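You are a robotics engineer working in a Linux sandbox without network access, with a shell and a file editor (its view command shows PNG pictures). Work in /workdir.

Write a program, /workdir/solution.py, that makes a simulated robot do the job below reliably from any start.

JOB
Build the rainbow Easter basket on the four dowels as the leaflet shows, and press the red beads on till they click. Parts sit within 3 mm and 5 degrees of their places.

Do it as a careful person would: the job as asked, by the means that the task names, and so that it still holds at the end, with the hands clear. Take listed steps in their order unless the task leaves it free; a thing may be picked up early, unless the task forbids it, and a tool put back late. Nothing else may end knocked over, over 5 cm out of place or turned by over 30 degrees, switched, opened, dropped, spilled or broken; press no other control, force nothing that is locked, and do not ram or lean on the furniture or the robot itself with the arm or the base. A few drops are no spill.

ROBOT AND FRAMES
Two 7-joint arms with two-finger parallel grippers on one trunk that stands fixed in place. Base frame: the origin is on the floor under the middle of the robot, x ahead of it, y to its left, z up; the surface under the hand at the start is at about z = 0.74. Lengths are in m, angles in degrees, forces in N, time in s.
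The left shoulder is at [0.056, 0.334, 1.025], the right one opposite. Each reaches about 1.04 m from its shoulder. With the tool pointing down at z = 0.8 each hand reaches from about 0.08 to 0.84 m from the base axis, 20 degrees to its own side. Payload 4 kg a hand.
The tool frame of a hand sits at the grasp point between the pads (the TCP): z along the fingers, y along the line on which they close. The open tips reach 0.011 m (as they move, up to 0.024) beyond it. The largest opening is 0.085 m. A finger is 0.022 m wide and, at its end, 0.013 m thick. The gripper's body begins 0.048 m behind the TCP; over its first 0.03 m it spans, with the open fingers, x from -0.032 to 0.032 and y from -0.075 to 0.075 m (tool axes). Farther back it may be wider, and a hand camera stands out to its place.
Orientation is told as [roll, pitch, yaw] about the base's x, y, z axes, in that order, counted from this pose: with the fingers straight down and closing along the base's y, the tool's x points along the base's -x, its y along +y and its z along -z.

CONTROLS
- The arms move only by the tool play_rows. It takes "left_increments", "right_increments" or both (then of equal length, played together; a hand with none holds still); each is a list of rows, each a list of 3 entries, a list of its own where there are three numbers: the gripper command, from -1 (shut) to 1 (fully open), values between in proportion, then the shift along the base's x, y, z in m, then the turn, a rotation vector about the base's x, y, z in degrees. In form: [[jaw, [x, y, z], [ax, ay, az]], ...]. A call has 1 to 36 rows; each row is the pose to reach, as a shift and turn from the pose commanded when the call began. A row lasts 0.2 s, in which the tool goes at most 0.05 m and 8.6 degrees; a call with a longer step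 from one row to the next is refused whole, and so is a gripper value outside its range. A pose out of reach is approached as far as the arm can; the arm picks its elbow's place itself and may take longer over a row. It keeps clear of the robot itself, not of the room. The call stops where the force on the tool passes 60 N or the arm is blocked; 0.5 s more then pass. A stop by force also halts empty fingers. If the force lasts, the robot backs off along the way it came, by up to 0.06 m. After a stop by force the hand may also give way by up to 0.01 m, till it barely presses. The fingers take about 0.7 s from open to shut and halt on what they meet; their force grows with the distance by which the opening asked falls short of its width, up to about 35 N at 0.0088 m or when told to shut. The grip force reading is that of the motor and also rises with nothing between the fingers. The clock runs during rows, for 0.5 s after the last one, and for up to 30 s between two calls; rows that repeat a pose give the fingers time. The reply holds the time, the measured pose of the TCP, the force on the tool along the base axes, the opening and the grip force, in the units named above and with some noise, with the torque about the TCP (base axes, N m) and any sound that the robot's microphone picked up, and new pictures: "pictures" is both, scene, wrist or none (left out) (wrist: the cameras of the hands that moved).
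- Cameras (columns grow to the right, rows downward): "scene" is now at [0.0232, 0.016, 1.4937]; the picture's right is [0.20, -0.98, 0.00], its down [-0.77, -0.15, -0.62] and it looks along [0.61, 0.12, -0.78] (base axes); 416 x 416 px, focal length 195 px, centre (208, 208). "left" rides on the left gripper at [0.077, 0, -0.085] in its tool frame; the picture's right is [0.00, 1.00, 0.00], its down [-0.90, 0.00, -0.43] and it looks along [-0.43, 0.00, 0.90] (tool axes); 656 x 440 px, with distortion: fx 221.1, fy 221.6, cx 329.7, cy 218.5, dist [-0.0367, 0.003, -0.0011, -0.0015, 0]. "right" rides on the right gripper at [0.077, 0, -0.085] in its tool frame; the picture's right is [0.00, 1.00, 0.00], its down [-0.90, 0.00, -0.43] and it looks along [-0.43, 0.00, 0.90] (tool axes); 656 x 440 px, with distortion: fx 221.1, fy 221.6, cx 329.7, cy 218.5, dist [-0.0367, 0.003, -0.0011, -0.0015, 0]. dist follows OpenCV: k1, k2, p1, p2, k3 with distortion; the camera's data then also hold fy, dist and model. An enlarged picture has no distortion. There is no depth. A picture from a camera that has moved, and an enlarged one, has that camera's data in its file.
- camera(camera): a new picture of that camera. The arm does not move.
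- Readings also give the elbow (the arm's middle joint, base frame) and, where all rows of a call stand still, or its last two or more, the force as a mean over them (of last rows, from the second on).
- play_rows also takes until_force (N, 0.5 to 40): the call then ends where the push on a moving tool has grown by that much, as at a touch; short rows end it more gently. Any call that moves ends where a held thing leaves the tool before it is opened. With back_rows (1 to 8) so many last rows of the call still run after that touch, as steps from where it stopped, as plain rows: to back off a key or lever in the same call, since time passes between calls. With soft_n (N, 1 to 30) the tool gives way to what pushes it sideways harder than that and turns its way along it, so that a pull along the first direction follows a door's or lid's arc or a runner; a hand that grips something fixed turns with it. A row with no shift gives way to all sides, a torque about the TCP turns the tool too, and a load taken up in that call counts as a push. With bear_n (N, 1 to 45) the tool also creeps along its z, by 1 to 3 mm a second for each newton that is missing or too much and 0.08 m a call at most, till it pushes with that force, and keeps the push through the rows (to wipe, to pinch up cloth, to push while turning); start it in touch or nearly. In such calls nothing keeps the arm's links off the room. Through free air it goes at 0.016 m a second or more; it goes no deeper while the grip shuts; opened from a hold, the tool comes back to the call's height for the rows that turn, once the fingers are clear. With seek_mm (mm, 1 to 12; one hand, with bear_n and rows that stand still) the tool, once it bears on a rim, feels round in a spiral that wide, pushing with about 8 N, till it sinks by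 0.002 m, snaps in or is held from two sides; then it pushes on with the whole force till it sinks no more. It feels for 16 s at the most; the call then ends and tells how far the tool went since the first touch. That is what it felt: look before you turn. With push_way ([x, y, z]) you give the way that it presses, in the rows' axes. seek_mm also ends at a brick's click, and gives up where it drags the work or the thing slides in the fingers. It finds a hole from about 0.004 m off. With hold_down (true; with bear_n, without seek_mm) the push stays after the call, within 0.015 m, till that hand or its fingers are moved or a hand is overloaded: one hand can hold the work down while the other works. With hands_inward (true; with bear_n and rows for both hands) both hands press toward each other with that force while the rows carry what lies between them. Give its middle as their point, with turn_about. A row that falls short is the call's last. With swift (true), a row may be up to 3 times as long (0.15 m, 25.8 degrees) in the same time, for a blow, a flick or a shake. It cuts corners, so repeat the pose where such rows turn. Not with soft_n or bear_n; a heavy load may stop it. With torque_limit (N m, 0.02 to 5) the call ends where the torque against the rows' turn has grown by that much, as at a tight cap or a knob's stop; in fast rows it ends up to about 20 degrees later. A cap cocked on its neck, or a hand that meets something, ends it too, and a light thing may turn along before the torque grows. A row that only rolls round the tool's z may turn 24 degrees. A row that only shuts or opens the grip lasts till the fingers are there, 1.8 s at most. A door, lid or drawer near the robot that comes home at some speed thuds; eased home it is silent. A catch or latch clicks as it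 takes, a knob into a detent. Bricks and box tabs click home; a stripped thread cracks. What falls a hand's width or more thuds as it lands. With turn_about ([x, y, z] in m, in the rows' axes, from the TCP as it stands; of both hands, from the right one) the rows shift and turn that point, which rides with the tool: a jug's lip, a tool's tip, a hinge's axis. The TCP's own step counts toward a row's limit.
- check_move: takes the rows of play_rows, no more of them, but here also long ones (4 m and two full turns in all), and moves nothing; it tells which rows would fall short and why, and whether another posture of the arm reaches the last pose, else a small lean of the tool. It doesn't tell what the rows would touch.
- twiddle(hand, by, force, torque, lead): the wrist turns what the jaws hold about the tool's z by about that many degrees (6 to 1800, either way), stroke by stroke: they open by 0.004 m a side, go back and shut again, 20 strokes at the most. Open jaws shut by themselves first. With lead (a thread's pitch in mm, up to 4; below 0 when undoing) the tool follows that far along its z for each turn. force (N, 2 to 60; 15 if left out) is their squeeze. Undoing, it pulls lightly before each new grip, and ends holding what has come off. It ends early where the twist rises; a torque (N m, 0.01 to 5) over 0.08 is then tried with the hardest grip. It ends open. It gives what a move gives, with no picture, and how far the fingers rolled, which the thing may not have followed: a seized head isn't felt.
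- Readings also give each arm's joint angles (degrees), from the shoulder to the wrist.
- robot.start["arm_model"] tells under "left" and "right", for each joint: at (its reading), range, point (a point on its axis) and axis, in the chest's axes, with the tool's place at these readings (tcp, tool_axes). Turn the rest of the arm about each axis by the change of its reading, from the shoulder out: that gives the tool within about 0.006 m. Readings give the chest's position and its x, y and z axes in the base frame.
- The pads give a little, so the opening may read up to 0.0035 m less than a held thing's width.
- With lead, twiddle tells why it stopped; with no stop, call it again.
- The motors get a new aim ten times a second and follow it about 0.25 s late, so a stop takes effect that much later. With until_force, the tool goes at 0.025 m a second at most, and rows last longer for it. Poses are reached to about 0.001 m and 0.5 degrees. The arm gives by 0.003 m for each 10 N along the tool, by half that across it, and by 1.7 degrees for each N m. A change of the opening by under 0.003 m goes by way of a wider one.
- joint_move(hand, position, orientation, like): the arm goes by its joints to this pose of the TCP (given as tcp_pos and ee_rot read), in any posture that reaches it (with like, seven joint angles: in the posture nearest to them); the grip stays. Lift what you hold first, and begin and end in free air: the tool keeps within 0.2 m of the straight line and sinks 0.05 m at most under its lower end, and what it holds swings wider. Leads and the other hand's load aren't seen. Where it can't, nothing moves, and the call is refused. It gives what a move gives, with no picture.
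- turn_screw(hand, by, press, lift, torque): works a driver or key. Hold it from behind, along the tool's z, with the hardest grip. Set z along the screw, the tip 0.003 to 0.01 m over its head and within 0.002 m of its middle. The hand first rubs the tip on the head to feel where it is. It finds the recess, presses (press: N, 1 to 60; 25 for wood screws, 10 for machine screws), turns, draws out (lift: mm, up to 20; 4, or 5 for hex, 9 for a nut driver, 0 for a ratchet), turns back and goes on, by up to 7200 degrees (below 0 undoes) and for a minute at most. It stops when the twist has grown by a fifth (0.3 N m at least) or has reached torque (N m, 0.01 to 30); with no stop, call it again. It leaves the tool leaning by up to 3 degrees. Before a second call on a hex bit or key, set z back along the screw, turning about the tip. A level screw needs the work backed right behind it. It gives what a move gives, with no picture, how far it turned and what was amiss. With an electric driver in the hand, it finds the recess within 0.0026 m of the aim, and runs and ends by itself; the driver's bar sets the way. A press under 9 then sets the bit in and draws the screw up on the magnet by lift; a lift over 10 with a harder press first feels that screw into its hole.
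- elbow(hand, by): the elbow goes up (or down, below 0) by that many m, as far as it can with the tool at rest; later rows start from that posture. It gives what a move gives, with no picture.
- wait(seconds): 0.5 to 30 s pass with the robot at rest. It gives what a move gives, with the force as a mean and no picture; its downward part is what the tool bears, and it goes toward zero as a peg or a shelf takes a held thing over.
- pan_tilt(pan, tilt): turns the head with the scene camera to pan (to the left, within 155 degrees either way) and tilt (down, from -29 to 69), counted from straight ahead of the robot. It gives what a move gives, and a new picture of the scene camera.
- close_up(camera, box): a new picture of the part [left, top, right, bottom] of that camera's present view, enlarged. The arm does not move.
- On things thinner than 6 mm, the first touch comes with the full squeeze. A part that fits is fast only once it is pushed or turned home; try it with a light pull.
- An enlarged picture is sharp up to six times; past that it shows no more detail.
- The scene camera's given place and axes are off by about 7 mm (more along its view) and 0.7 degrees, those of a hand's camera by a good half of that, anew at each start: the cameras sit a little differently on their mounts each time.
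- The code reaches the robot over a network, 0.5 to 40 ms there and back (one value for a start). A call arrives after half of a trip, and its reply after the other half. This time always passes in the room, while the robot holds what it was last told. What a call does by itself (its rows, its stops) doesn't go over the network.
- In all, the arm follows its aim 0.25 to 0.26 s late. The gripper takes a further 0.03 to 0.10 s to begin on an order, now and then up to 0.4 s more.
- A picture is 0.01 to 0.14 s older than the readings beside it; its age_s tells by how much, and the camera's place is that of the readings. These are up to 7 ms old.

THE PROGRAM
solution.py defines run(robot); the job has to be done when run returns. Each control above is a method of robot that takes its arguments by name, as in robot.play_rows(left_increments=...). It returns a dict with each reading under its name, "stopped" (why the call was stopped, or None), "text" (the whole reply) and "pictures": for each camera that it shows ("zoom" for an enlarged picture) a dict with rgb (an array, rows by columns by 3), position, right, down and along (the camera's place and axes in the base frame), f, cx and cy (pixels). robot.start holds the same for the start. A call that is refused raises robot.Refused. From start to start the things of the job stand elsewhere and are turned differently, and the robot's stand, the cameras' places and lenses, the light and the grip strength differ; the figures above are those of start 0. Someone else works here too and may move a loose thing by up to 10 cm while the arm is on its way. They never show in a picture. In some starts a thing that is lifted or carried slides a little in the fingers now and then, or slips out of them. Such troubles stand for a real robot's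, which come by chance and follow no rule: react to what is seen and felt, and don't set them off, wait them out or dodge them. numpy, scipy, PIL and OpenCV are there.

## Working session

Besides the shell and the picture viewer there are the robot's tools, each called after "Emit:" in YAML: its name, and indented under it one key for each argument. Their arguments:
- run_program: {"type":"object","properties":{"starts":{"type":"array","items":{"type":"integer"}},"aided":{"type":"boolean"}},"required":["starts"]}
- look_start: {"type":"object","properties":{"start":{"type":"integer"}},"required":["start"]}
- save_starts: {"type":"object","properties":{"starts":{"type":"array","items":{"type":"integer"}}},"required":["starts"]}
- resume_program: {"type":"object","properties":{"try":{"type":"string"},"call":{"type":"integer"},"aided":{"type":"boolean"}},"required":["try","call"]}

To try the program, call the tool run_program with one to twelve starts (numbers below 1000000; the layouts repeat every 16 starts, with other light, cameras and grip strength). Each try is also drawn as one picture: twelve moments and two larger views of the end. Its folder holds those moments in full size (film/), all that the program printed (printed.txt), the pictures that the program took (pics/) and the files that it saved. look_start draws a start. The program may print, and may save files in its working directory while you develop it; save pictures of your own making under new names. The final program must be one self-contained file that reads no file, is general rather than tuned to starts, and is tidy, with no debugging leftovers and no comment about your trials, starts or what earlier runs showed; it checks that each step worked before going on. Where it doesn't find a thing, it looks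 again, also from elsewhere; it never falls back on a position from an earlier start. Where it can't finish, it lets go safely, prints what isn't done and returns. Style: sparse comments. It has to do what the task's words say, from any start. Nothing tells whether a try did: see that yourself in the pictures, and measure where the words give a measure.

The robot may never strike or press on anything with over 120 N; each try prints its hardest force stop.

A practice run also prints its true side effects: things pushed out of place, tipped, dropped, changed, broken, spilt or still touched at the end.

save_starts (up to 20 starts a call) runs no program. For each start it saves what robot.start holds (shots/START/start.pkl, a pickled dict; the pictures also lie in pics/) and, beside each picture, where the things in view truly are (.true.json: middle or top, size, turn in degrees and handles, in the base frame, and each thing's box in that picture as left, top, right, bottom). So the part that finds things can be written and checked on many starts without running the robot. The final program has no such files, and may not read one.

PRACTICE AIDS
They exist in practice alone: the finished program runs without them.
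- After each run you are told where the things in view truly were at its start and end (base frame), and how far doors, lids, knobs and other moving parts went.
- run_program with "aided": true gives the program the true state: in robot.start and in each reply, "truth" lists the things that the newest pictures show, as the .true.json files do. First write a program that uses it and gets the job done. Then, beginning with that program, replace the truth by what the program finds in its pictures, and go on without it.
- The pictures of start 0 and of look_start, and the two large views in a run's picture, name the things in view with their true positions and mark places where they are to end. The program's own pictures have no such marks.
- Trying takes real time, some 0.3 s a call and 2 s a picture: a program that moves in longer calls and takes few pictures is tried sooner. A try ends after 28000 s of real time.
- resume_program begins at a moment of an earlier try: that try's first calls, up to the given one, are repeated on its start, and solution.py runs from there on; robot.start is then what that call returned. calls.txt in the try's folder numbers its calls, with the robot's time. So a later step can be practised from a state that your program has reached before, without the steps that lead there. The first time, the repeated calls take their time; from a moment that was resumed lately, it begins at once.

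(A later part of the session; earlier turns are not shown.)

```bash
cd /workdir; cat src/a_geom.py src/b_shapes.py
```

```text
"""Builds the rainbow Easter basket: six crosswise pairs of slats, the hoop and four beads."""
import itertools
from contextlib import suppress
from functools import cache, cached_property

import cv2
import numpy as np
from scipy.optimize import least_squares
from scipy.spatial import cKDTree
from scipy.spatial.transform import Rotation

UP = np.array([0.0, 0.0, 1.0])
DOWNWARD = np.diag([-1.0, 1.0, -1.0])


class Trouble(Exception):
    """A step that could not be done."""


# ---------------------------------------------------------------- poses

def turn(degrees):
    return cv2.Rodrigues(np.radians(np.asarray(degrees, float)))[0]


def turn_of(matrix):
    return Rotation.from_matrix(matrix).as_rotvec(degrees=True)


def pose(position=(0, 0, 0), axes=None):
    T = np.eye(4)
    T[:3, 3] = position
    if axes is not None:
        T[:3, :3] = axes
    return T


def level(position, yaw):
    return pose(position, turn(yaw * UP))


def tilted(roll, pitch):
    return pose(axes=turn([0, pitch, 0]) @ turn([roll, 0, 0]))


def inverse(T):
    return pose(-T[:3, :3].T @ T[:3, 3], T[:3, :3].T)


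def place(T, points):
    return np.asarray(points) @ T[:3, :3].T + T[:3, 3]


def shifted(T, by):
    return pose(T[:3, 3] + by, T[:3, :3])


def backed(T, by):
    return shifted(T, -by * T[:3, 2])


def turned_about(T, point, degrees):
    R = turn(degrees)
    return pose(point + R @ (T[:3, 3] - point), R @ T[:3, :3])


def yaw_of(T):
    return np.degrees(np.arctan2(T[1, 0], T[0, 0]))


def roll_and_pitch(T):
    return np.degrees([np.arctan2(T[2, 1], T[2, 2]), -np.arcsin(np.clip(T[2, 0], -1, 1))])


def wrap(angle, period=360.0):
    return (angle + period / 2) % period - period / 2


def unit(v):
    return v / (np.linalg.norm(v, axis=-1, keepdims=True) + 1e-12)


def tool_axes(yaw, lean=(0, 0, 0)):
    return turn(lean) @ turn(yaw * UP) @ DOWNWARD


def tool_yaw(T):
    return np.degrees(np.arctan2(-T[1, 0] - T[0, 1], T[1, 1] - T[0, 0]))


def tool_lean(T):
    return unit(np.cross(T[:3, 2], UP)) * np.degrees(np.arccos(np.clip(-T[2, 2], -1, 1)))


# ---------------------------------------------------------------- shapes

TABLE, BOARD = 0.740, 0.748
PITCH, THICK, WIDE, DOWEL = 0.055, 0.009, 0.018, 0.072
OPEN = 0.085
RAINBOW = ("purple", "blue", "green", "yellow", "orange", "pink")
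CORNERS = np.array(list(itertools.product((-1.0, 1.0), repeat=3)))


def box(*ranges):
    """Middle and half sizes of the box with these ranges."""
    return np.array([[(a + b) / 2 for a, b in ranges], [abs(a - b) / 2 for a, b in ranges]])


def corners(b):
    return b[0] + CORNERS * b[1]


def distance(T, boxes, points):
    """How far the points are from the nearest of these boxes; below zero inside one."""
    x, y, z = np.ascontiguousarray(np.moveaxis(place(inverse(T), points), -1, 0))
    return np.min([np.maximum(np.maximum(abs(x - m[0]) - h[0], abs(y - m[1]) - h[1]), abs(z - m[2]) - h[2])
                   for m, h in boxes], axis=0)


def circle(radius, count):
    angle = np.arange(count) * 2 * np.pi / count
    return radius * np.c_[np.cos(angle), np.sin(angle), 0 * angle]


def rounded_bar(half, radius):
    quarter = np.abs(circle(radius, 20)[:6])
    return (CORNERS[:, None] * (np.subtract(half, [radius, radius, 0]) + quarter)).reshape(-1, 3)


def aligned(T, tree, points):
    """The pose near T at which the shape in the tree meets the points."""
    for _ in range(25):
        gaps, index = tree.query(place(inverse(T), points))
        near = gaps <= max(np.percentile(gaps, 85), 0.008)
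        ours, theirs = tree.data[index[near]], points[near]
        axes = Rotation.align_vectors(theirs - theirs.mean(0), ours - ours.mean(0))[0].as_matrix()
        T = pose(theirs.mean(0) - axes @ ours.mean(0), axes)
    return T


def tip_depth(opening):
    """How far the fingertips reach beyond the TCP."""
    return np.sqrt(0.055 ** 2 - (opening / 2 - 0.006) ** 2) - 0.0305


def finger_boxes(opening):
    """The two fingertips, then the two knuckles."""
    tip, pad = tip_depth(opening), opening / 2
    return [box((-wide, wide), (side * pad, side * (pad + thick)), (tip - low, tip - high))
            for wide, thick, low, high in ((0.011, 0.0135, 0, 0.035), (0.014, 0.033, 0.035, 0.06))
            for side in (1, -1)]


def hand_boxes(opening):
    return finger_boxes(opening) + [box((-0.022, 0.022), (-0.066, 0.066), (-0.036, -0.048)),
                                    box((-0.034, 0.034), (-0.077, 0.077), (-0.048, -0.09)),
                                    box((-0.065, 0.1), (-0.03, 0.03), (-0.068, -0.16)),
                                    box((-0.05, 0.09), (-0.052, 0.052), (-0.12, -0.35))]


class Part:
    """A thing on the table: convex pieces and holes as cameras see them, and boxes to keep clear of."""
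    pieces, holes = [], np.zeros((0, 3))
    lowest_edge, grain, extent, footprint = -1.0, 0.004, 0.11, slice(0, 1)
    proof = 0.55
    grip_yaws, grip_rolls, grip_pitches, grip_offsets = (0, 180), (0,), (0, 6, 12), (0,)

    def __init__(self, colour, T):
        self.colour, self.T = colour, T
        self.failed = []

    def __str__(self):
        return f"{self.colour} {type(self).__name__.lower()}"

    @property
    def position(self):
        return self.T[:3, 3]

    @property
    def outlines(self):
        return [(self.colour, piece) for piece in self.pieces]

    def hulls(self):
        return [place(self.T, corners(b)) for b in self.boxes]

    def points(self):
        return np.vstack(self.hulls())

    def resting(self, T):
        """T, laid exactly flat if it is nearly so on the board or the table."""
        roll, pitch = np.abs(roll_and_pitch(T))
        for floor in (BOARD, TABLE):
            if abs(T[2, 3] - floor - self.rest) < 0.003 and roll < self.roll_noise and pitch < 2:
                return level((*T[:2, 3], floor + self.rest), yaw_of(T))
        return T

    def guesses(self, points):
        """Poses that would explain these points in space."""
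        return []

    def laid(self, hold):
        """How it is turned when it is laid down from this hold."""
        return np.eye(4)

    @classmethod
    @cache
    def skin(cls):
        patches = []
        for middle, half in cls.boxes:
            axes = [np.linspace(-1, 1, int(2 * h / cls.grain) + 2) for h in half]
            cube = np.stack(np.meshgrid(*axes), -1).reshape(-1, 3)
            patches.append(middle + half * cube[np.abs(cube).max(1) == 1])
        return np.vstack(patches)

    @classmethod
    def pattern(cls, points):
        """Where its colour is and is not, as seen from above."""
        gap = distance(np.eye(4), [b * [1, 1, 0] + [[0, 0, 0], UP] for b in cls.boxes[cls.footprint]], points)
        return [(1, gap < -0.002), (-1, (gap > 0.003) & (gap < 0.011))]


class Slat(Part):
    yaws, spins, rest = range(0, 180, 4), (0, 180), THICK / 2
    pieces = [rounded_bar((0.07, WIDE / 2, rest), 0.004)]
    holes = np.array([[PITCH, 0, 0], [-PITCH, 0, 0]])
    boxes = [box((-0.07, 0.07), (-WIDE / 2, WIDE / 2), (-rest, rest))]
    spread, play, roll_noise = np.array([8, 8, 6, 25, 6, 6]), np.array([6, 0.4, 3, 2, 6, 0.5]), 11
    grip_rolls, grip_pitches, grip_offsets = (0, 5, 10, 14), (0, 6, 12, 20, 30), (0, 0.006, 0.012, 0.025, 0.04, 0.052)
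    bites = (-0.003, 0.0, 0.0035)

    @property
    def handle(self):
        return (level(self.position, yaw_of(self.T)) @ tilted(0, roll_and_pitch(self.T)[1]))[:3, :3]

    def section(self, axes, offset):
        return place(self.T, CORNERS[:4] * [0, WIDE / 2, self.rest] + [offset, 0, 0])

    def laid(self, hold):
        return tilted(np.degrees(np.arctan2(-hold[2, 1], -hold[2, 2])), 0)

    def guesses(self, points):
        middle = points.mean(0)
        x, y, z = way = np.linalg.svd(points - middle, full_matrices=False)[2][0]
        low, high = np.percentile((points - middle) @ way, (1, 99))
        yaw, pitch = np.degrees([np.arctan2(y, x), -np.arcsin(z)])
        return [level(middle + along * way, yaw) @ tilted(roll, pitch)
                for roll in (0, 35, -35, 85) for along in (low + 0.069, high - 0.069)]


class Hoop(Part):
    yaws, spins, rest, footprint = range(0, 180, 4), (0, 180), 0.003, slice(0, 2)
    band, crown, proof = 0.014, 0.083, 0.4
    feet = np.array([[0, PITCH, 0], [0, -PITCH, 0]])
    arch = np.vstack([feet[0], circle(PITCH, 16)[:9, [2, 0, 1]] + (crown - PITCH) * UP, feet[1]])
    pieces = list(rounded_bar((0.07, WIDE / 2, rest), 0.004) + feet[:, None])
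    holes = (Slat.holes + feet[:, None]).reshape(-1, 3)
    boxes = [np.array([foot, [0.07, WIDE / 2, 0.003]]) for foot in feet]
    boxes += [np.array([(a + b) / 2, np.abs(a - b) / 2 + [0.007, 0.003, 0.003]]) for a, b in zip(arch, arch[1:])]
    spread, play, roll_noise = np.array([8, 8, 6, 5, 5, 6]), np.array([3, 6, 3, 4, 2, 2]), 2
    grip_rolls, grip_pitches = (0, 4), (0, 6, 12, 20)
    bites = (0.0, 0.002, 0.008)

    @property
    def handle(self):
        return self.T[:3, :3] @ turn(90 * UP)

    def section(self, axes, offset):
        return place(self.T, CORNERS[::2, [0, 2, 1]] * [self.band / 2, 0, 0.003] + self.crown * UP)

    def guesses(self, points):
        tree, points = cKDTree(self.skin()), points[::len(points) // 150 + 1]
        middle = np.median(points, axis=0)
        return [aligned(level(middle, yaw) @ tilted(*tilt) @ pose((0, side, -0.025)), tree, points)
                for yaw in range(0, 180, 30) for side in (0.04, -0.04)
                for tilt in ((0, 0), (40, 0), (-40, 0), (0, 40), (0, -40), (0, 80), (0, -80))]


class Bead(Part):
    yaws, spins, rest, radius, extent = [0], range(0, 360, 15), 0.0075, 0.0105, 0.025
    pieces = [np.vstack([0.0105 * (np.cos(a) * circle(1, 40) + np.sin(a) * UP)
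                         for a in np.linspace(-np.arcsin(rest / radius), np.pi / 2, 16)])]
    boxes = [box((-0.0095, 0.0095), (-0.0095, 0.0095), (-rest, radius))]
    spread, play, roll_noise = np.array([8, 8, 8, 0.1, 0.1, 0.1]), np.array([4, 4, 2, 0.1, 0.1, 0.1]), 2
    grip_yaws, grip_pitches, grip_offsets = spins, (0, 6, 12, 20, 35), (0, 0.006)
    bites = (0.002, 0.002, 0.0065)

    @property
    def handle(self):
        return np.eye(3)

    def section(self, axes, offset):
        return self.position + offset * axes[:, 0] + np.outer((1, -1), self.radius * axes[:, 1])

    def laid(self, hold):
        ways = [tilted(0, pitch) @ pose(axes=DOWNWARD @ hold[:3, :3]) for pitch in range(-35, 36)]
        return max(ways, key=lambda T: T[2, 2])

    def guesses(self, points):
        return [pose(np.median(points, axis=0))]


class Base(Part):
    yaws, rest, lowest_edge = range(-44, 45, 4), 0.019, -0.003
    felt = box((-0.044, 0.044), (-0.044, 0.044), (0.001, 0.001))
    plate = box((-0.075, 0.075), (-0.075, 0.075), (-0.016, 0))
    dowels = np.array([[1, 1, 0], [1, -1, 0], [-1, 1, 0], [-1, -1, 0]]) * PITCH
    outlines = [("green", corners(felt)), ("white", corners(plate) * (0.995 + 0.005 * (CORNERS[:, 2:] > 0)))]
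    boxes = [felt, plate] + [box((x - 0.003, x + 0.003), (y - 0.003, y + 0.003), (0, DOWEL)) for x, y, _ in dowels]
    spread = np.array([8, 8, 0.4, 0.15, 0.15, 5])


class Leaflet(Part):
    yaws, grain, extent, lean = range(-30, 31, 2), 0.012, 0.26, 23
    boxes = [box((0, 0), (-0.21, 0.21), (0, 0.3))]
    pieces = [corners(boxes[0])]

    @classmethod
    def pattern(cls, points):
        x, y = points[..., 0], np.abs(points[..., 1])
        foot = (x > 0) & (x < 0.012)
        before, beside = (x < 0) & (x > -0.012) & (y < 0.2), foot & (y > 0.22) & (y < 0.25)
        return [(1, foot & (y < 0.2)), (-0.5, before), (-0.5, beside)]
```

```bash
cd /workdir; cat src/d_arm.py
```

```text
# ---------------------------------------------------------------- arms

class Arm:
    WRIST = 0.31
    NEAREST, FARTHEST, ACROSS, BERTH = 0.262, 0.722, 80, 0.19

    def __init__(self, robot, side):
        self.robot, self.side = robot, side
        self.sign = 1 if side == "left" else -1
        self.shoulder = np.array([0.056, 0.334 * self.sign, 1.025])
        self.mount = np.eye(4)
        self.held = self.hold = self.source = None
        self.parked = False
        self.read(robot.start)
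        self.aim, self.opening = self.T.copy(), OPEN
        self.first = View(robot.start["pictures"][side], self)

    def read(self, reply):
        def value(name):
            return np.array(reply[f"{self.side}_{name}"], float)
        axes = Rotation.from_euler("xyz", value("ee_rot"), degrees=True).as_matrix() @ DOWNWARD
        self.T = pose(value("tcp_pos"), axes)
        self.force, self.width = value("wrist_force"), float(value("gripper_width"))
        self.joints, self.text = value("joint angles"), reply["text"]
        if self.held:
            self.held.T = self.T @ self.hold

    @property
    def position(self):
        return self.T[:3, 3]

    def points(self, T):
        """The corners of the hand and of what it holds, with the tool at T."""
        points = [corners(b) for b in hand_boxes(self.opening)]
        if self.held:
            points += [place(self.hold, corners(b)) for b in self.held.boxes]
        return place(T, np.vstack(points))

    def room(self, T, cloud):
        """How far the hand and what it holds are from these points, with the tool at T."""
        held = distance(T @ self.hold, self.held.boxes, cloud).min(initial=1.0) if self.held else 1.0
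        return min(clearance(T, max(self.opening, self.width), cloud), held)

    def holds_on_edge(self):
        return isinstance(self.held, Slat) and self.held.laid(self.hold)[2, 2] < 0.57

    def polar(self, position):
        d = position[:2] - self.shoulder[:2]
        return np.hypot(*d), np.degrees(np.arctan2(d[1], d[0]))

    def easy_yaw(self, position):
        """The tool yaw that leaves the last joint in the middle of its range."""
        return self.polar(position)[1] + 180 * self.sign

    def twist(self, T):
        return wrap(tool_yaw(T) - self.easy_yaw(self.wrist(T)))

    def wrist(self, T):
        return T[:3, 3] - self.WRIST * T[:3, 2]

    def stretch(self, T):
        return np.linalg.norm(self.wrist(T) - self.shoulder)

    def berth(self, T):
        """The level way from the other shoulder to the wrist."""
        return (self.wrist(T) - self.shoulder * [1, -1, 1]) * [1, 1, 0]

    def strain(self, T):
        """0 for an easy pose, rising toward the arm's limits, and infinite beyond them."""
        stretch, across, twist = self.stretch(T), -self.sign * self.polar(self.wrist(T))[1], abs(self.twist(T))
        if not self.NEAREST <= stretch <= self.FARTHEST or across > self.ACROSS or twist > 130:
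            return np.inf
        if np.linalg.norm(self.berth(T)) < self.BERTH:
            return np.inf
        return (twist / 130) ** 2 + max(stretch - 0.66, 0.3 - stretch, 0) * 15 + max(across - 50, 0) / 8

    def effort(self, position):
        """The strain of working at a position with the tool upright."""
        return self.strain(pose(position + 0.02 * UP, tool_axes(self.easy_yaw(position))))

    def leaned(self, T, about=None):
        """T, leaned about a point by as little as brings the wrist within reach."""
        about = T[:3, 3] if about is None else about
        for _ in range(40):
            if self.stretch(T) < self.NEAREST + 0.01:
                way = self.wrist(T) - self.shoulder
            elif self.stretch(T) > self.FARTHEST - 0.005:
                way = self.shoulder - self.wrist(T)
            elif np.linalg.norm(self.berth(T)) < self.BERTH:
                way = self.berth(T)
            else:
                break
            T = turned_about(T, about, unit(np.cross(UP, way)))
        return T

    def rows(self, poses):
        jaw = float(np.clip(2 * self.opening / OPEN - 1, -1, 1))
        return [[jaw, (T[:3, 3] - self.aim[:3, 3]).tolist(), turn_of(T[:3, :3] @ self.aim[:3, :3].T).tolist()]
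                for T in poses]

    def play(self, poses, **options):
        """Moves through the poses; False if the arm was stopped on the way."""
        while poses:
            count = 1
            while count < min(len(poses), 36):
                if np.linalg.norm(turn_of(poses[count][:3, :3] @ self.aim[:3, :3].T)) > 165:
                    break
                count += 1
            batch, poses = poses[:count], poses[count:]
            reply = self.robot.play_rows(**{f"{self.side}_increments": self.rows(batch)}, **options)
            self.read(reply)
            strayed = np.linalg.norm(self.position - batch[-1][:3, 3]) > 0.006
            self.aim = self.T.copy() if reply["stopped"] or strayed or "bear_n" in options else batch[-1].copy()
            if self.held and self.width < 0.005:
                lost, self.held = self.held, None
                raise Trouble(f"the {lost} slipped out of the fingers")
            if reply["stopped"]:
                return False
        return True

    def line(self, goal, step=0.04, start=None):
        start = self.aim if start is None else start
        shift = goal[:3, 3] - start[:3, 3]
        swing = turn_of(goal[:3, :3] @ start[:3, :3].T)
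        count = int(np.ceil(max(np.linalg.norm(shift) / step, np.linalg.norm(swing) / 8, 1)))
        return [pose(start[:3, 3] + u * shift, turn(u * swing) @ start[:3, :3])
                for u in np.arange(1, count + 1) / count]

    def keeps_clear(self, way, cloud, gap):
        return all(self.room(T, cloud) > gap for a, b in zip(way, way[1:]) for T in self.line(b, 0.014, a))

    def arc(self, start, goal, dodge, step):
        """A way round the shoulder that turns the wrist through the middle of its range."""
        now = -self.sign * self.joints[6]
        ends = []
        for T, twist in ((start, now + wrap(self.twist(start) - now)), (goal, self.twist(goal))):
            radius, bearing = self.polar(self.wrist(T))
            ends.append(np.r_[radius, bearing, T[2, 3], bearing + 180 * self.sign + twist, tool_lean(T)])
        count = int(max(abs(ends[1][3] - ends[0][3]) / 8, np.linalg.norm(goal[:3, 3] - start[:3, 3]) / step)) + 1
        way = [start]
        for radius, bearing, z, yaw, *lean in np.linspace(ends[0], ends[1], count + 1)[1:-1]:
            axes = tool_axes(yaw, lean)
            x, y, _ = self.shoulder + turn(bearing * UP) @ [radius, 0, 0] + self.WRIST * axes[:, 2]
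            way += self.line(dodge(pose((x, y, z), axes)), 0.048, way[-1])
        return way[1:] + self.line(goal, 0.048, way[-1])

    def way_to(self, goal, height, dodge, step):
        """Up to the height, across, and down to the goal."""
        def raised(T):
            return self.leaned(shifted(T, (height - T[2, 3]) * UP)) if T[2, 3] < height - 0.003 else T
        start, over = raised(self.aim), raised(goal)
        return ([] if start is self.aim else self.line(start, step), self.arc(start, over, dodge, step),
                [] if over is goal else self.line(goal, step, over))

    def untangle(self):
        """Brings the elbow back over the line from the shoulder to the wrist if it has strayed far."""
        easy = [-self.sign * self.polar(self.wrist(self.T))[1], 25, 0, 85, 0, 75, -self.sign * self.twist(self.T)]
        if np.abs(self.joints - easy)[[0, 2, 4, 6]].max() > 75:
            angles = Rotation.from_matrix(self.T[:3, :3] @ DOWNWARD).as_euler("xyz", degrees=True)
            with suppress(self.robot.Refused):
                self.read(self.robot.joint_move(hand=self.side, position=self.position.tolist(),
                                                orientation=angles.tolist(), like=[float(a) for a in easy]))
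                self.aim = self.T.copy()

    def nudge(self, goal, gain=1.0):
        """A short straight move that corrects what the readings show to be off."""
        error = goal[:3, 3] - self.position
        swing = turn_of(goal[:3, :3] @ self.T[:3, :3].T)
        target = pose(self.aim[:3, 3] + error * [gain, gain, 1], turn(gain * swing) @ self.aim[:3, :3])
        self.play(self.line(target))

    def settle(self, goal, points, within):
        """Corrects the pose till these points of the tool frame stand over their places."""
        for gain in (1, 0.8, 0.8, 0.6, 0.6, 0.6):
            error = place(self.T, points) - place(goal, points)
            if np.linalg.norm(error[:, :2], axis=1).max() < within and np.abs(error[:, 2]).max() < 0.002:
                return
            self.nudge(goal, gain)

    def gap_to(self, goal):
        return (goal[:3, 3] - self.position) @ goal[:3, 2]

    def shift(self, by, step=0.04, **options):
        return self.play(self.line(shifted(self.aim, by), step), **options)

    def grip(self, opening):
        self.opening = opening
        self.play([self.aim])

    def rest(self):
        self.read(self.robot.wait(seconds=0.5))

    def look(self, points=None, margin=14):
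        """A picture, enlarged round the points if any are given."""
        if points is None:
            return View(self.robot.camera(camera=self.side)["pictures"][self.side], self)
        uv = self.first.project(place(self.first.tool @ inverse(self.T), points))
        low = np.clip(uv.min(0) - margin, 0, self.first.size - 60)
        high = np.clip(uv.max(0) + margin, low + 60, self.first.size)
        reply = self.robot.close_up(camera=self.side, box=[*map(int, low), *map(int, high)])
        return View(reply["pictures"]["zoom"], self)
```

```bash
cd /workdir; cat src/e_plan.py
```

```text
# ---------------------------------------------------------------- planning

def clearance(T, opening, cloud):
    """How far a hand at T is from these points, and all of it but the fingertips from the board."""
    boxes = np.array(hand_boxes(opening))
    lowest = T[2, 3] + (boxes[2:, 0] @ T[2, :3] - boxes[2:, 1] @ np.abs(T[2, :3])).min()
    return min(lowest - BOARD, distance(T, boxes, cloud).min(initial=1.0))


def tightness(gap):
    return np.inf if gap < 0.002 else 250 * max(0.01 - gap, 0)


def both_ways(values):
    return sorted({*values, *(-value for value in values)})


class Grasp:
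    """A way to hold a part. Its bite is how far the fingertips reach past the points of touch."""

    def __init__(self, part, yaw, roll, pitch, offset, room):
        axes = part.handle @ turn(yaw * UP) @ tilted(roll, pitch)[:3, :3] @ DOWNWARD
        section = part.section(axes, offset)
        _, across, deep = ((section - section.mean(0)) @ axes).T
        self.span = np.ptp(across)
        self.opening = self.span + room
        outermost = np.array([across > across.max() - 0.003, across < across.min() + 0.003])
        touch = (outermost @ deep / outermost.sum(1)).max()
        T = pose(section.mean(0) - tip_depth(self.span) * axes[:, 2], axes)
        fingers = [place(backed(T, tip_depth(self.opening) - tip_depth(self.span)), corners(b))
                   for b in finger_boxes(self.opening)[:2]]
        floors = [BOARD if section[side * across > 0, 2].max() > BOARD + 0.004 else TABLE for side in (1, -1)]
        sink = min((finger[:, 2].min() - floor - 0.001) / -axes[2, 2] for finger, floor in zip(fingers, floors))
        sink = min(sink, touch + part.bites[2])
        self.T, self.bite = backed(T, -sink), sink - touch
        self.hold = inverse(self.T) @ part.T
        self.sunk_fingers = np.vstack(fingers) if max(floors) == TABLE and isinstance(part, Slat) else None
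        askew, tilt = np.degrees([np.arcsin(min(abs(self.hold[1, 2]), 1)), np.arccos(np.clip(-self.hold[2, 2], -1, 1))])
        self.square = askew < 7 and abs(offset) < 0.015 and part.T[2, 2] > 0.9
        self.cost = 300 * (part.bites[2] - self.bite) + 800 * max(part.bites[1] - self.bite, 0)
        self.cost += 0.03 * min(askew, 90 - askew)
        if isinstance(part, Bead):
            self.cost += 0.12 * tilt * (part.T[2, 2] < 0.9)
        if self.sunk_fingers is not None:
            # It may have to be raked off the board's edge, which takes a finger's corner at the slat's end.
            self.cost += 200 * (max(part.grip_offsets) - abs(offset)) + 0.15 * abs(abs(pitch) - 12)


class Scene:
    """Where everything is, and how a hand can get at it."""

    def __init__(self, arms):
        self.arms = arms
        self.base = self.leaflet = self.area = None
        self.loose, self.lost, self.built = [], [], []

    def things(self, but=None):
        return [thing for thing in (self.base, self.leaflet, *self.loose, *self.built) if thing not in (None, but)]

    def cloud(self, near, but=None, above=0.0, within=0.14):
        points = np.vstack([place(thing.T, thing.skin()) for thing in self.things(but)])
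        reach = within + 2 * np.maximum(points[:, 2] - BOARD - 0.01, 0)
        return points[(np.linalg.norm(points[:, :2] - near[:2], axis=1) < reach) & (points[:, 2] > above)]

    def tall_hulls(self):
        return [hull for thing in self.things() if thing.points()[:, 2].max() > BOARD + 0.02 for hull in thing.hulls()]

    def move_base(self, T):
        for part in self.built:
            part.T = T @ inverse(self.base.T) @ part.T
        self.base.T = T

    def inside(self, points):
        """How far the points lie within the area over which the parts were spread, which is about the board."""
        return (self.area[1] - np.abs(points[..., :2] - self.area[0])).min(-1)

    def rise(self, part, seat):
        """How far above its seat a part just meets the tips of the dowels."""
        return DOWEL - seat[2, 3] + part.rest

    def sits_on(self, part, T, seat):
        """Whether a part at T is on this seat, whichever way round."""
        places = place(self.base.T @ seat, part.holes if len(part.holes) else [[0, 0, 0]])
        return cKDTree(places).query(place(T, part.holes if len(part.holes) else [[0, 0, 0]]))[0].max() < 0.004

    def seating(self, arm, part, hold, seat):
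        """The cost of the best way for this arm to seat a part so held, and the part's pose there on the base."""
        there = self.base.T @ seat
        cloud = self.cloud(there[:3, 3], part, there[2, 3] - part.rest + 0.003, 0.08)
        options = []
        for spin in part.spins:
            T = there @ level((0, 0, 0), spin) @ inverse(hold)
            strain = max(arm.strain(T), arm.strain(shifted(T, (self.rise(part, seat) + 0.01) * UP)))
            options.append((strain, spin, T))
        best = np.inf, None
        for cost, spin, T in sorted(options, key=lambda option: option[0]):
            if cost < best[0]:
                cost += tightness(clearance(T, WIDE + 0.012, cloud))
            if cost < best[0]:
                best = cost, seat @ level((0, 0, 0), spin)
        return best

    def grasp(self, part, seat):
        """The best way, if any, to take a part: straight to its seat if that can be done, or else to a better place."""
        cloud = self.cloud(part.position, part, part.points()[:, 2].min() + 0.001)
        styles = itertools.product(part.grip_yaws, *map(both_ways, (part.grip_rolls, part.grip_pitches, part.grip_offsets)),
                                   (0.014, 0.009, 0.005))
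        styles = [(0.02 * abs(roll) + 0.04 * abs(pitch) + 25 * abs(offset) + 12000 * (0.014 - room) ** 2,
                   yaw, roll, pitch, offset, room) for yaw, roll, pitch, offset, room in styles]
        least, best, seatings = np.inf, (None, None, False), {}
        for prior, *style in sorted(styles):
            if prior >= least:
                break
            grasp = Grasp(part, *style)
            if grasp.bite < part.bites[0]:
                continue
            prior += grasp.cost
            if grasp.sunk_fingers is not None:
                prior += 150 * max(self.inside(grasp.sunk_fingers).max() - self.inside(part.position) + 0.005, 0)
            for arm in self.arms:
                cost = prior + arm.strain(grasp.T) + self.misgiving(arm, part, grasp.T)
                if cost < least:
                    cost += tightness(min(clearance(backed(grasp.T, by), grasp.opening, cloud) for by in (0, 0.03)))
                if cost >= least:
                    continue
                key = arm, *np.round(grasp.hold[:3, 2:], 3).flat
                if key not in seatings:
                    fit_to_seat = grasp.square and grasp.bite >= part.bites[1]
                    seatings[key] = self.seating(arm, part, grasp.hold, seat)[0] if fit_to_seat else np.inf
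                cost += min(seatings[key], 5)
                if cost < least:
                    least, best = cost, (arm, grasp, seatings[key] < 5)
        return best

    def drag(self, part):
        """An arm, the pose of its shut fingers on a hemmed-in part, and the way that draws the part into the open."""
        cloud = self.cloud(part.position, part, part.points()[:, 2].min() + 0.002)
        others, skin = cKDTree(cloud), place(part.T, part.skin())

        def gap(way):
            return distance(shifted(part.T, way), part.boxes, cloud).min(initial=1.0)

        def freedom(way):
            outward = np.linalg.norm(part.position + way - self.base.position) if isinstance(part, Bead) else 0
            return np.minimum(others.query(skin + way)[0], 0.025).mean() + outward

        ways = [way for way in place(level((0, 0, 0), yaw_of(part.T)), circle(0.025, 12))
                if min(gap(way / 2), gap(way)) > min(gap(0 * way), 0) - 0.002]
        options = []
        for way in sorted(ways, key=freedom)[-1:]:
            for yaw, lean, ahead, offset in itertools.product(range(0, 360, 90), (0, 15, 30), (0, 0.007),
                                                              both_ways(part.grip_offsets[::2])):
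                axes = tool_axes(yaw_of(part.T) + yaw, lean * unit(np.cross(UP, way)))
                T = pose(place(part.T, [offset, 0, 0]) + ahead * unit(way), axes)
                tips = place(T, np.vstack([corners(b) for b in finger_boxes(0)[:2]]))
                lowest = tips[tips[:, 2] < tips[:, 2].min() + 0.001].mean(0)
                top = skin[np.linalg.norm(skin[:, :2] - T[:2, 3], axis=1) < 0.013, 2].max()
                T = shifted(T, np.r_[T[:2, 3], top] - lowest)
                room = min(clearance(P, 0, cloud) for P in (backed(T, 0.03), T, shifted(T, way / 2), shifted(T, way)))
                cost = tightness(room) + 0.04 * lean + 60 * ahead + 25 * abs(offset)
                options += [(cost + arm.strain(T) + self.misgiving(arm, part, T), arm, T, way) for arm in self.arms]
        cost, *best = min(options, key=lambda option: option[0], default=(np.inf,))
        if cost == np.inf:
            raise Trouble(f"no hand can get at the {part}")
        return best

    def misgiving(self, arm, part, T):
        """A cost for being like a grasp that has failed."""
        return sum(3 * np.exp(-(np.linalg.norm(turn_of(T[:3, :3] @ failed[:3, :3].T)) / 25) ** 2
                              - (np.linalg.norm(T[:3, 3] - failed[:3, 3]) / 0.03) ** 2)
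                   for by, failed in part.failed if by is arm)

    def free_spot(self, arm, seat):
        """A tool pose that lays the held part on a free piece of the board, from where it can be seated."""
        part = arm.held
        grip = part.laid(arm.hold) @ inverse(arm.hold)
        grip = shifted(grip, -arm.points(grip)[:, 2].min() * UP)
        openings = [WIDE + 0.012] + ([OPEN] if arm.holds_on_edge() else [])
        flat = type(part)(part.colour, pose((BOARD + part.rest) * UP))
        regrasps = [Grasp(flat, yaw, 0, 0, 0, 0.014) for yaw in (0, 180)]
        onward = {other: min(self.seating(other, part, regrasps[0].hold, seat)[0], 5) for other in self.arms}
        cloud = self.cloud(self.base.position, part, within=1.0)
        taken = cKDTree(cloud[:, :2])
        spots = Plan.cells(*self.area, BOARD)[::8, ::8].reshape(-1, 3)
        ease = np.min([[other.effort(spot) + onward[other] for spot in spots] for other in self.arms], axis=0)
        way = np.linalg.norm(spots - (self.base.T @ seat)[:3, 3], axis=1)
        way += 4 * np.linalg.norm(spots - part.position, axis=1)
        options = []
        for yaw in range(0, 360, 15):
            outline = spots[:, None] + place(level((0, 0, 0), yaw), part.skin()[::max(len(part.skin()) // 25, 1)])
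            gap = taken.query(outline[..., :2], distance_upper_bound=0.04)[0].min(1)
            costs = way + 150 * np.maximum(0.035 - gap, 0) + 80 * np.maximum(0.07 - self.inside(outline).min(1), 0)
            options += [(cost + least, cost, yaw, *spot) for least, cost, spot, g in zip(ease, costs, spots, gap)
                        if g > 0.008]
        least, best = np.inf, None
        for bound, cost, yaw, *spot in sorted(options):
            if bound >= least:
                break
            T = level(spot, yaw) @ grip
            cost += arm.strain(T)
            if cost < least:
                cost += tightness(min(clearance(T, opening, cloud) for opening in openings) - 0.004)
            if cost < least:
                tools = [level((*spot[:2], 0), yaw) @ grasp.T for grasp in regrasps]
                cost += min(tightness(clearance(tool, regrasps[0].opening, cloud) - 0.006)
                            + min(other.strain(tool) + onward[other] for other in self.arms) for tool in tools)
            if cost < least:
                least, best = cost, T
        return best
```

```bash
cd /workdir; sed -n 1,330p src/f_job.py
```

```text
# ---------------------------------------------------------------- the job

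def leaflet_steps():
    """Kind, colour and seats on the base, step by step."""
    for layer, colour in enumerate(RAINBOW):
        middle = level((0, 0, (layer + 0.5) * THICK), 0 if layer % 2 else 90)
        yield Slat, colour, [middle @ pose((0, side * PITCH, 0)) for side in (1, -1)]
    yield Hoop, "white", [level((0, 0, len(RAINBOW) * THICK + Hoop.rest), 90)]
    yield Bead, "red", [pose(dowel + (DOWEL - 0.0015) * UP) for dowel in Base.dowels]


class Builder:
    # Wrist twist, the spot's place in the tool frame, and lean.
    ROUND_VIEWS = ((-100, (0.03, 0.06, 0.15), (0, 0)), (-50, (0.04, -0.07, 0.17), (22, 0)), (0, (0.03, 0, 0.15), (0, -22)),
                  (50, (0.04, 0.07, 0.17), (-22, 0)), (100, (0.03, -0.06, 0.15), (0, 0)))
    # How far ahead of the base, how far to the arm's side of it, and the forward lean.
    SURVEY_SPOTS = (((0.3, 0.22, 25), (0, 0.25, 0)), ((0.25, 0.04, 15), (0.15, 0.4, 10), (-0.04, 0.12, 0)))
    FLAT, ROUGH = np.array([8, 8, 0.01, 0.01, 0.01, 5]), np.array([10, 10, 8, 1, 1, 5])

    def __init__(self, robot):
        self.arms = [Arm(robot, side) for side in ("left", "right")]
        self.scene = Scene(self.arms)
        self.to_do = list(leaflet_steps())
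        self.mishaps = Trouble, robot.Refused
        self.stances = itertools.cycle([(0, 0, 0), (0, 0.04, 0), (-0.03, -0.04, 0)])

    # ---- moving

    def go(self, arm, goal):
        """Brings a hand to a pose in free air, with the other out of its way; False if it fell short."""
        for other in self.arms:
            if other is not arm:
                self.park(other)
        arm.parked = False
        return self.travel(arm, goal)

    def park(self, arm):
        if not arm.parked:
            spot = arm.shoulder + turn(45 * arm.sign * UP) @ [0.42, 0, 0]
            self.travel(arm, pose(spot, tool_axes(arm.easy_yaw(spot) - 90 * arm.sign)))
            arm.untangle()
            arm.parked = True

    def travel(self, arm, goal):
        scene = self.scene
        cloud = scene.cloud(goal[:3, 3], arm.held, BOARD + 0.03, 2.0) if scene.base else np.zeros((0, 3))
        sheet = place(scene.leaflet.T, Leaflet.skin()) if scene.leaflet else np.zeros((0, 3))

        def dodge(T):
            for _ in range(15):
                if arm.room(T, sheet) > 0.015:
                    break
                T = shifted(T, -0.008 * scene.leaflet.T[:3, 0])
            return T

        hang = max(T[2, 3] - arm.points(T)[:, 2].min() for T in (arm.aim, goal))
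        for height in hang + np.array([0.785, 0.86, 0.895, 0.935])[0 if arm.held and goal[2, 3] < 0.84 else 1:]:
            up, across, down = arm.way_to(goal, height, dodge, 0.03 if arm.held else 0.04)
            if arm.keeps_clear((up or [arm.aim])[-1:] + across, cloud, 0.012):
                break
        arrived = arm.play(up + up[-1:] + across + (across[-1:] + down if down else []))
        if arrived and 0.003 < np.linalg.norm(arm.position - goal[:3, 3]) < 0.03:
            arm.nudge(goal)
        return np.linalg.norm(arm.position - goal[:3, 3]) < 0.005

    def reach(self, arm, goal):
        if not self.go(arm, goal):
            raise Trouble(f"the {arm.side} hand could not get to {np.round(goal[:3, 3], 2)}")

    def view(self, arm, point, offset, yaw, lean=(0, 0, 0), zoom=None):
        """A picture with the point at this offset in the tool frame, or from farther off if need be."""
        axes = tool_axes(yaw, lean)
        cloud = self.scene.cloud(point, arm.held, within=0.5) if self.scene.base else np.zeros((0, 3))
        for extra in np.arange(0, 0.15, 0.02):
            T = arm.leaned(backed(pose(point - axes @ offset, axes), extra), point)
            if arm.room(T, cloud) > 0.015:
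                break
        self.go(arm, T)
        arm.rest()
        return arm.look(zoom)

    # ---- looking

    def find_base(self, arm, views):
        """Finds the base in the views, or else in new ones, and measures it from above."""
        scene = self.scene
        before = scene.base.T if scene.base else level((0.45, 0, BOARD + Base.rest), 0)
        for side in (0, 0.2, -0.2, 0, 0.3, -0.3):
            plan = Plan(views, (0.55, 0), (0.5, 0.7), before[2, 3], arm.held.hulls() if arm.held else ())
            found = plan.find(Base, "green", 0.35)
            spot = found[0].position if found else before[:3, 3] + [0, side, 0]
            if found:
                scene.base = scene.base or found[0]
                scene.move_base(level(spot, yaw_of(before) + wrap(yaw_of(found[0].T) - yaw_of(before), 90)))
            views = [self.view(arm, spot, np.array([0.07, 0, 0.19 if found else 0.27]), arm.easy_yaw(spot))]
            if found and all(self.track_base(views[0], self.ROUGH, reach) for reach in (0.015, 0.005)):
                return
        if scene.base:
            scene.move_base(before)
        raise Trouble("the base is not to be seen")

    def track_base(self, view, spread=FLAT, reach=0.004):
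        scene = self.scene
        T, quality = fit(scene.base, scene.base.T, [view], spread, reach, scene.things(), scene.built[-6:])
        if quality > 0.5:
            scene.move_base(level((*T[:2, 3], scene.base.position[2]), yaw_of(T)))
        return quality > 0.5

    def views_round(self, arm, spot, back=0.0, zoom=None):
        easy = arm.easy_yaw(spot)
        return [self.view(arm, spot, offset + back * UP, easy + arm.sign * twist,
                          turn((easy - 180) * UP) @ [*lean, 0], zoom) for twist, offset, lean in self.ROUND_VIEWS]

    def calibrate(self, arm):
        """Finds how the hand's camera sits on its mount, by looking at the base from all sides."""
        base = self.scene.base
        for _ in range(3):
            views = self.views_round(arm, base.position)
            T, quality = fit(base, base.T, views, np.array([10, 10, 0.5, 0.3, 0.3, 5]), 0.012, [base], arm=arm)
            if quality > 0.84:
                base.T = level(T[:3, 3], yaw_of(T))
                return
            arm.mount = np.eye(4)
            self.find_base(arm, views[-1:])
        raise Trouble(f"the pictures of the {arm.side} hand do not agree")

    def survey(self, thorough=False):
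        """Finds the leaflet and the parts that are still loose."""
        scene, views, origin = self.scene, [], self.scene.base.position + next(self.stances)
        for spots in self.SURVEY_SPOTS:
            for arm in sorted(self.arms, key=lambda arm: arm.parked):
                arm.opening = OPEN
                for ahead, side, lean in spots:
                    spot = origin + [ahead, arm.sign * side, 0]
                    views.append(self.view(arm, spot, np.array([0.04, 0, 0.22]), 180, (0, -lean, 0)))
            middle = scene.base.position[:2]
            for leaflet in Plan(views, middle + [0.4, 0], (0.2, 0.5), TABLE).find(Leaflet, "white", 0.3)[:1]:
                if leaflet.setting < 0.7:
                    scene.leaflet = Leaflet("white", leaflet.T @ tilted(0, Leaflet.lean))
            scene.loose = []
            plan = Plan(views, middle + [0.13, 0], (0.36, 0.62), hidden=scene.tall_hulls())
            for kind, colour, seats in self.to_do:
                scene.loose += [part for part in plan.find(kind, colour) if part.setting > 0.3
                                and (scene.area is None or scene.inside(part.position) > -0.12)][:len(seats)]
            if len(scene.loose) == sum(len(seats) for *_, seats in self.to_do) and not thorough:
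                break
        if scene.area is None and scene.loose:
            spread = np.array([part.position for part in scene.loose])
            scene.area = box(*zip(spread.min(0), spread.max(0)))[:, :2]

    def take_stock(self, thorough):
        """After a trouble: finds everything anew, and hunts for the parts that a survey does not show."""
        scene = self.scene
        arm = min(self.arms, key=lambda arm: arm.parked)
        view = self.view(arm, scene.base.position, np.array([0.07, 0, 0.22]), arm.easy_yaw(scene.base.position))
        if not self.track_base(view):
            self.find_base(arm, [view])
        missing = scene.loose + scene.lost
        self.survey(thorough)
        pairs = [(np.linalg.norm(new.position - old.position), new, old)
                 for new in scene.loose for old in missing if new.colour == old.colour]
        fresh = list(scene.loose)
        for gap, new, old in sorted(pairs, key=lambda pair: pair[0]):
            if new in fresh and old in missing:
                fresh.remove(new)
                missing.remove(old)
                new.failed = old.failed if gap < 0.02 else []
        scene.lost = []
        for part in missing:
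            found = self.hunt(part, part.position) or self.hunt(part, scene.base.position)
            (scene.loose if found else scene.lost).append(part)

    def hunt(self, part, spot):
        """Finds a part near a spot, however it has fallen."""
        scene, spot = self.scene, np.r_[spot[:2], self.scene.base.position[2]]
        arm = min(self.arms, key=lambda arm: arm.effort(spot))
        arm.opening = OPEN
        views = self.views_round(arm, spot, 0.06, spot + corners(box((-0.14, 0.14), (-0.14, 0.14), (0, 0.06))))
        guesses = likely_poses(part, views, spot[:2], scene.things(part), corners(np.c_[scene.area, [BOARD, 0]]))
        if part.colour == self.to_do[0][1] and np.linalg.norm(spot - scene.base.position) < 0.14:
            guesses += [scene.base.T @ seat for seat in self.to_do[0][2]]
        T, quality = best_fit(part, guesses, views, scene.things(part) + [part])
        if quality > part.proof:
            part.T = part.resting(T)
        return quality > part.proof

    def inspect(self, arm, part, yaw):
        """Measures a loose part from two sides."""
        arm.opening = OPEN
        height = 0.17 if isinstance(part, Hoop) else 0.125
        zoom = (part.points()[:, None] + 0.012 * CORNERS).reshape(-1, 3)
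        views = [self.view(arm, part.position, np.array([0.05, side, height]), yaw, zoom=zoom) for side in (0.07, -0.02)]
        guesses = [part.T]
        if isinstance(part, Slat):
            flat = level((*part.position[:2], BOARD + 0.002), yaw_of(part.T))
            guesses += [flat @ tilted(roll, 0) for roll in (35, -35, 80, -80)]
        T, quality = best_fit(part, guesses, views, self.scene.things())
        if quality > 0.6 and isinstance(part, Bead):
            stands = min(abs(T[2, 3] - part.rest - floor) for floor in (BOARD, TABLE)) < 0.0013
            if not stands or bead_axes(views, T[:3, 3])[2, 2] < 1:
                views += self.views_round(arm, T[:3, 3], zoom=zoom)
                T = best_fit(part, [T], views, self.scene.things())[0]
            T = pose(T[:3, 3], bead_axes(views, T[:3, 3]))
        if quality > 0.6:
            part.T = part.resting(T)
        elif not self.hunt(part, part.position):
            raise Trouble(f"the {part} is not where it was seen")

    def check_hold(self, arm, view):
        """Measures how the part lies in the fingers."""
        part = arm.held
        T, quality = fit(part, part.T, [view], part.play, 0.006, [part])
        if quality < 0.5:
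            raise Trouble(f"the {part} does not lie in the fingers as it should")
        part.T, arm.hold = T, inverse(arm.T) @ T

    # ---- handling

    def pick(self, arm, part, grasp):
        """Takes the part; True if the fingers have a good bite on it."""
        part.failed.append((arm, grasp.T))
        arm.opening = grasp.opening
        self.reach(arm, backed(grasp.T, 0.045))
        arm.rest()
        T, quality = fit(part, part.T, [arm.look(part.points())], self.FLAT, 0.005, self.scene.things())
        if quality < 0.45:
            raise Trouble(f"the {part} has moved")
        part.T, goal = T, T @ inverse(grasp.hold)
        above = max(grasp.bite, 0) + (0.014 if isinstance(part, Bead) else 0.01)
        arm.settle(backed(goal, above), [[0, 0, 0.024]], 0.0008)
        arm.shift(arm.gap_to(goal) * goal[:3, 2], 0.0015, until_force=3)
        if arm.gap_to(goal) > 0.003 and grasp.sunk_fingers is not None:
            goal = self.rake(arm, part, goal)
        short = arm.gap_to(goal)
        if grasp.bite - short < part.bites[0] - 0.001:
            raise Trouble(f"the fingers met something beside the {part}")
        arm.grip(0)
        if not isinstance(part, Slat) and abs(arm.width - grasp.span) > 0.004 or not 0.007 < arm.width < 0.024:
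            raise Trouble(f"the fingers missed the {part}")
        arm.held, arm.hold, arm.source = part, shifted(grasp.hold, short * UP), arm.T
        arm.shift(0.012 * UP, 0.004)
        self.draw_in(arm)
        part.failed = []
        return grasp.bite - short >= part.bites[1] - 0.001

    def rake(self, arm, part, goal):
        """Swings a slat's end off the board's edge till the finger that bears on the board sinks in between them."""
        pivot = max(place(part.T, part.holes), key=lambda hole: np.linalg.norm(hole - goal[:3, 3]))
        swing = min((1.9 * UP, -1.9 * UP), key=lambda by: self.scene.inside(turned_about(goal, pivot, by)[:3, 3]))
        for _ in range(6):
            arm.play(arm.line(turned_about(arm.aim, pivot, swing), 0.001), bear_n=2, push_way=[0, 0, -1])
            goal = turned_about(goal, pivot, swing)
            if arm.position[2] - goal[2, 3] < 0.004:
                arm.shift((goal[2, 3] - arm.position[2]) * UP, 0.001, until_force=2)
                break
        return shifted(arm.T, (goal[2, 3] - arm.position[2]) * UP)

    def draw_in(self, arm):
        """Lifts a part clear of its neighbours, bringing it in over the board if it lay near the table's edge."""
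        (middle, half), spot = self.scene.area, arm.held.position
        inward = np.r_[np.clip(spot[:2], middle - half + 0.08, middle + half + [1, -0.08]) - spot[:2], 0]
        cloud, tall = (self.scene.cloud(spot, arm.held, above, 0.5) for above in (0, BOARD + 0.03))
        for aside in sorted(np.linspace(-0.24, 0.24, 13), key=abs) if np.linalg.norm(inward) > 0.02 else ():
            corner = shifted(arm.aim, [0, aside, 0])
            over = shifted(corner, 0.03 * UP + 0.3 * inward)
            way = arm.line(corner, 0.02) + arm.line(over, 0.02, corner)
            way += arm.line(shifted(over, 0.7 * inward), 0.02, over)
            if (max(map(arm.strain, way)) < np.inf and arm.keeps_clear(way, cloud, 0.003)
                    and arm.keeps_clear(way + [shifted(way[-1], 0.1 * UP)], tall, 0.02)):
                return arm.play(way)
        arm.shift(0.03 * UP)

    def drag(self, part):
        """Draws a part away from its neighbours with the fingertips."""
        arm, T, way = self.scene.drag(part)
        part.failed.append((arm, T))
        arm.opening = 0
        self.reach(arm, backed(T, 0.04))
        arm.settle(backed(T, 0.01), [[0, 0, 0.024]], 0.001)
        arm.shift(0.014 * T[:3, 2], 0.001, until_force=1.5)
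        arm.shift(way, 0.003, bear_n=2, push_way=[0, 0, -1])
        arm.shift(-0.04 * T[:3, 2])
        part.T = shifted(part.T, way)

    def let_go(self, arm, way):
        arm.held = None
        arm.grip(arm.width + 0.011)
        arm.shift(way, 0.015)

    def lay_down(self, arm, seat):
        part, goal = arm.held, self.scene.free_spot(arm, seat)
        if goal is None or not self.go(arm, shifted(goal, 0.015 * UP)):
            goal = arm.source
            self.go(arm, shifted(goal, 0.015 * UP))
        arm.shift((goal[2, 3] - 0.012 - arm.position[2]) * UP, 0.0015, until_force=2.5)
        arm.shift(0.0005 * UP)
        part.T = level((*part.position[:2], BOARD + part.rest), yaw_of(part.T))
        if arm.holds_on_edge():
            self.topple(arm, part)
        self.let_go(arm, -0.04 * goal[:3, 2])

    def topple(self, arm, part):
        """Tips over a slat that stands on its edge between the fingers."""
        arm.held = None
        arm.grip(0.04)
        lowest = place(arm.T, corners(finger_boxes(arm.opening)[0]))[:, 2].min()
        arm.shift((BOARD + 0.013 - lowest) * UP)
        arm.shift(0.033 * unit(arm.T[:3, 1] * [1, 1, 0]), 0.003)
        part.T = shifted(part.T, 0.018 * arm.T[:3, 1])

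    def line_up(self, arm, seat):
        """Holds the part just over its dowels. Returns its seat, spun as suits the arm, or None if it can't."""
        scene, part = self.scene, arm.held
        rise = scene.rise(part, seat)
        for _ in range(4):
            spun = scene.seating(arm, part, arm.hold, seat)[1]
            if spun is None:
                return None
            over = shifted(scene.base.T @ spun, (rise + 0.01) * UP)
            if np.linalg.norm(part.position - over[:3, 3]) < 0.015:
                arm.nudge(over @ inverse(arm.hold))
            else:
                self.reach(arm, over @ inverse(arm.hold))
            arm.rest()
            view = arm.look(np.vstack([part.points(), scene.base.hulls()[1]]))
            self.check_hold(arm, view if len(part.holes) else arm.look(part.points()))
            if not self.track_base(view):
                self.find_base(arm, [arm.look()])
```

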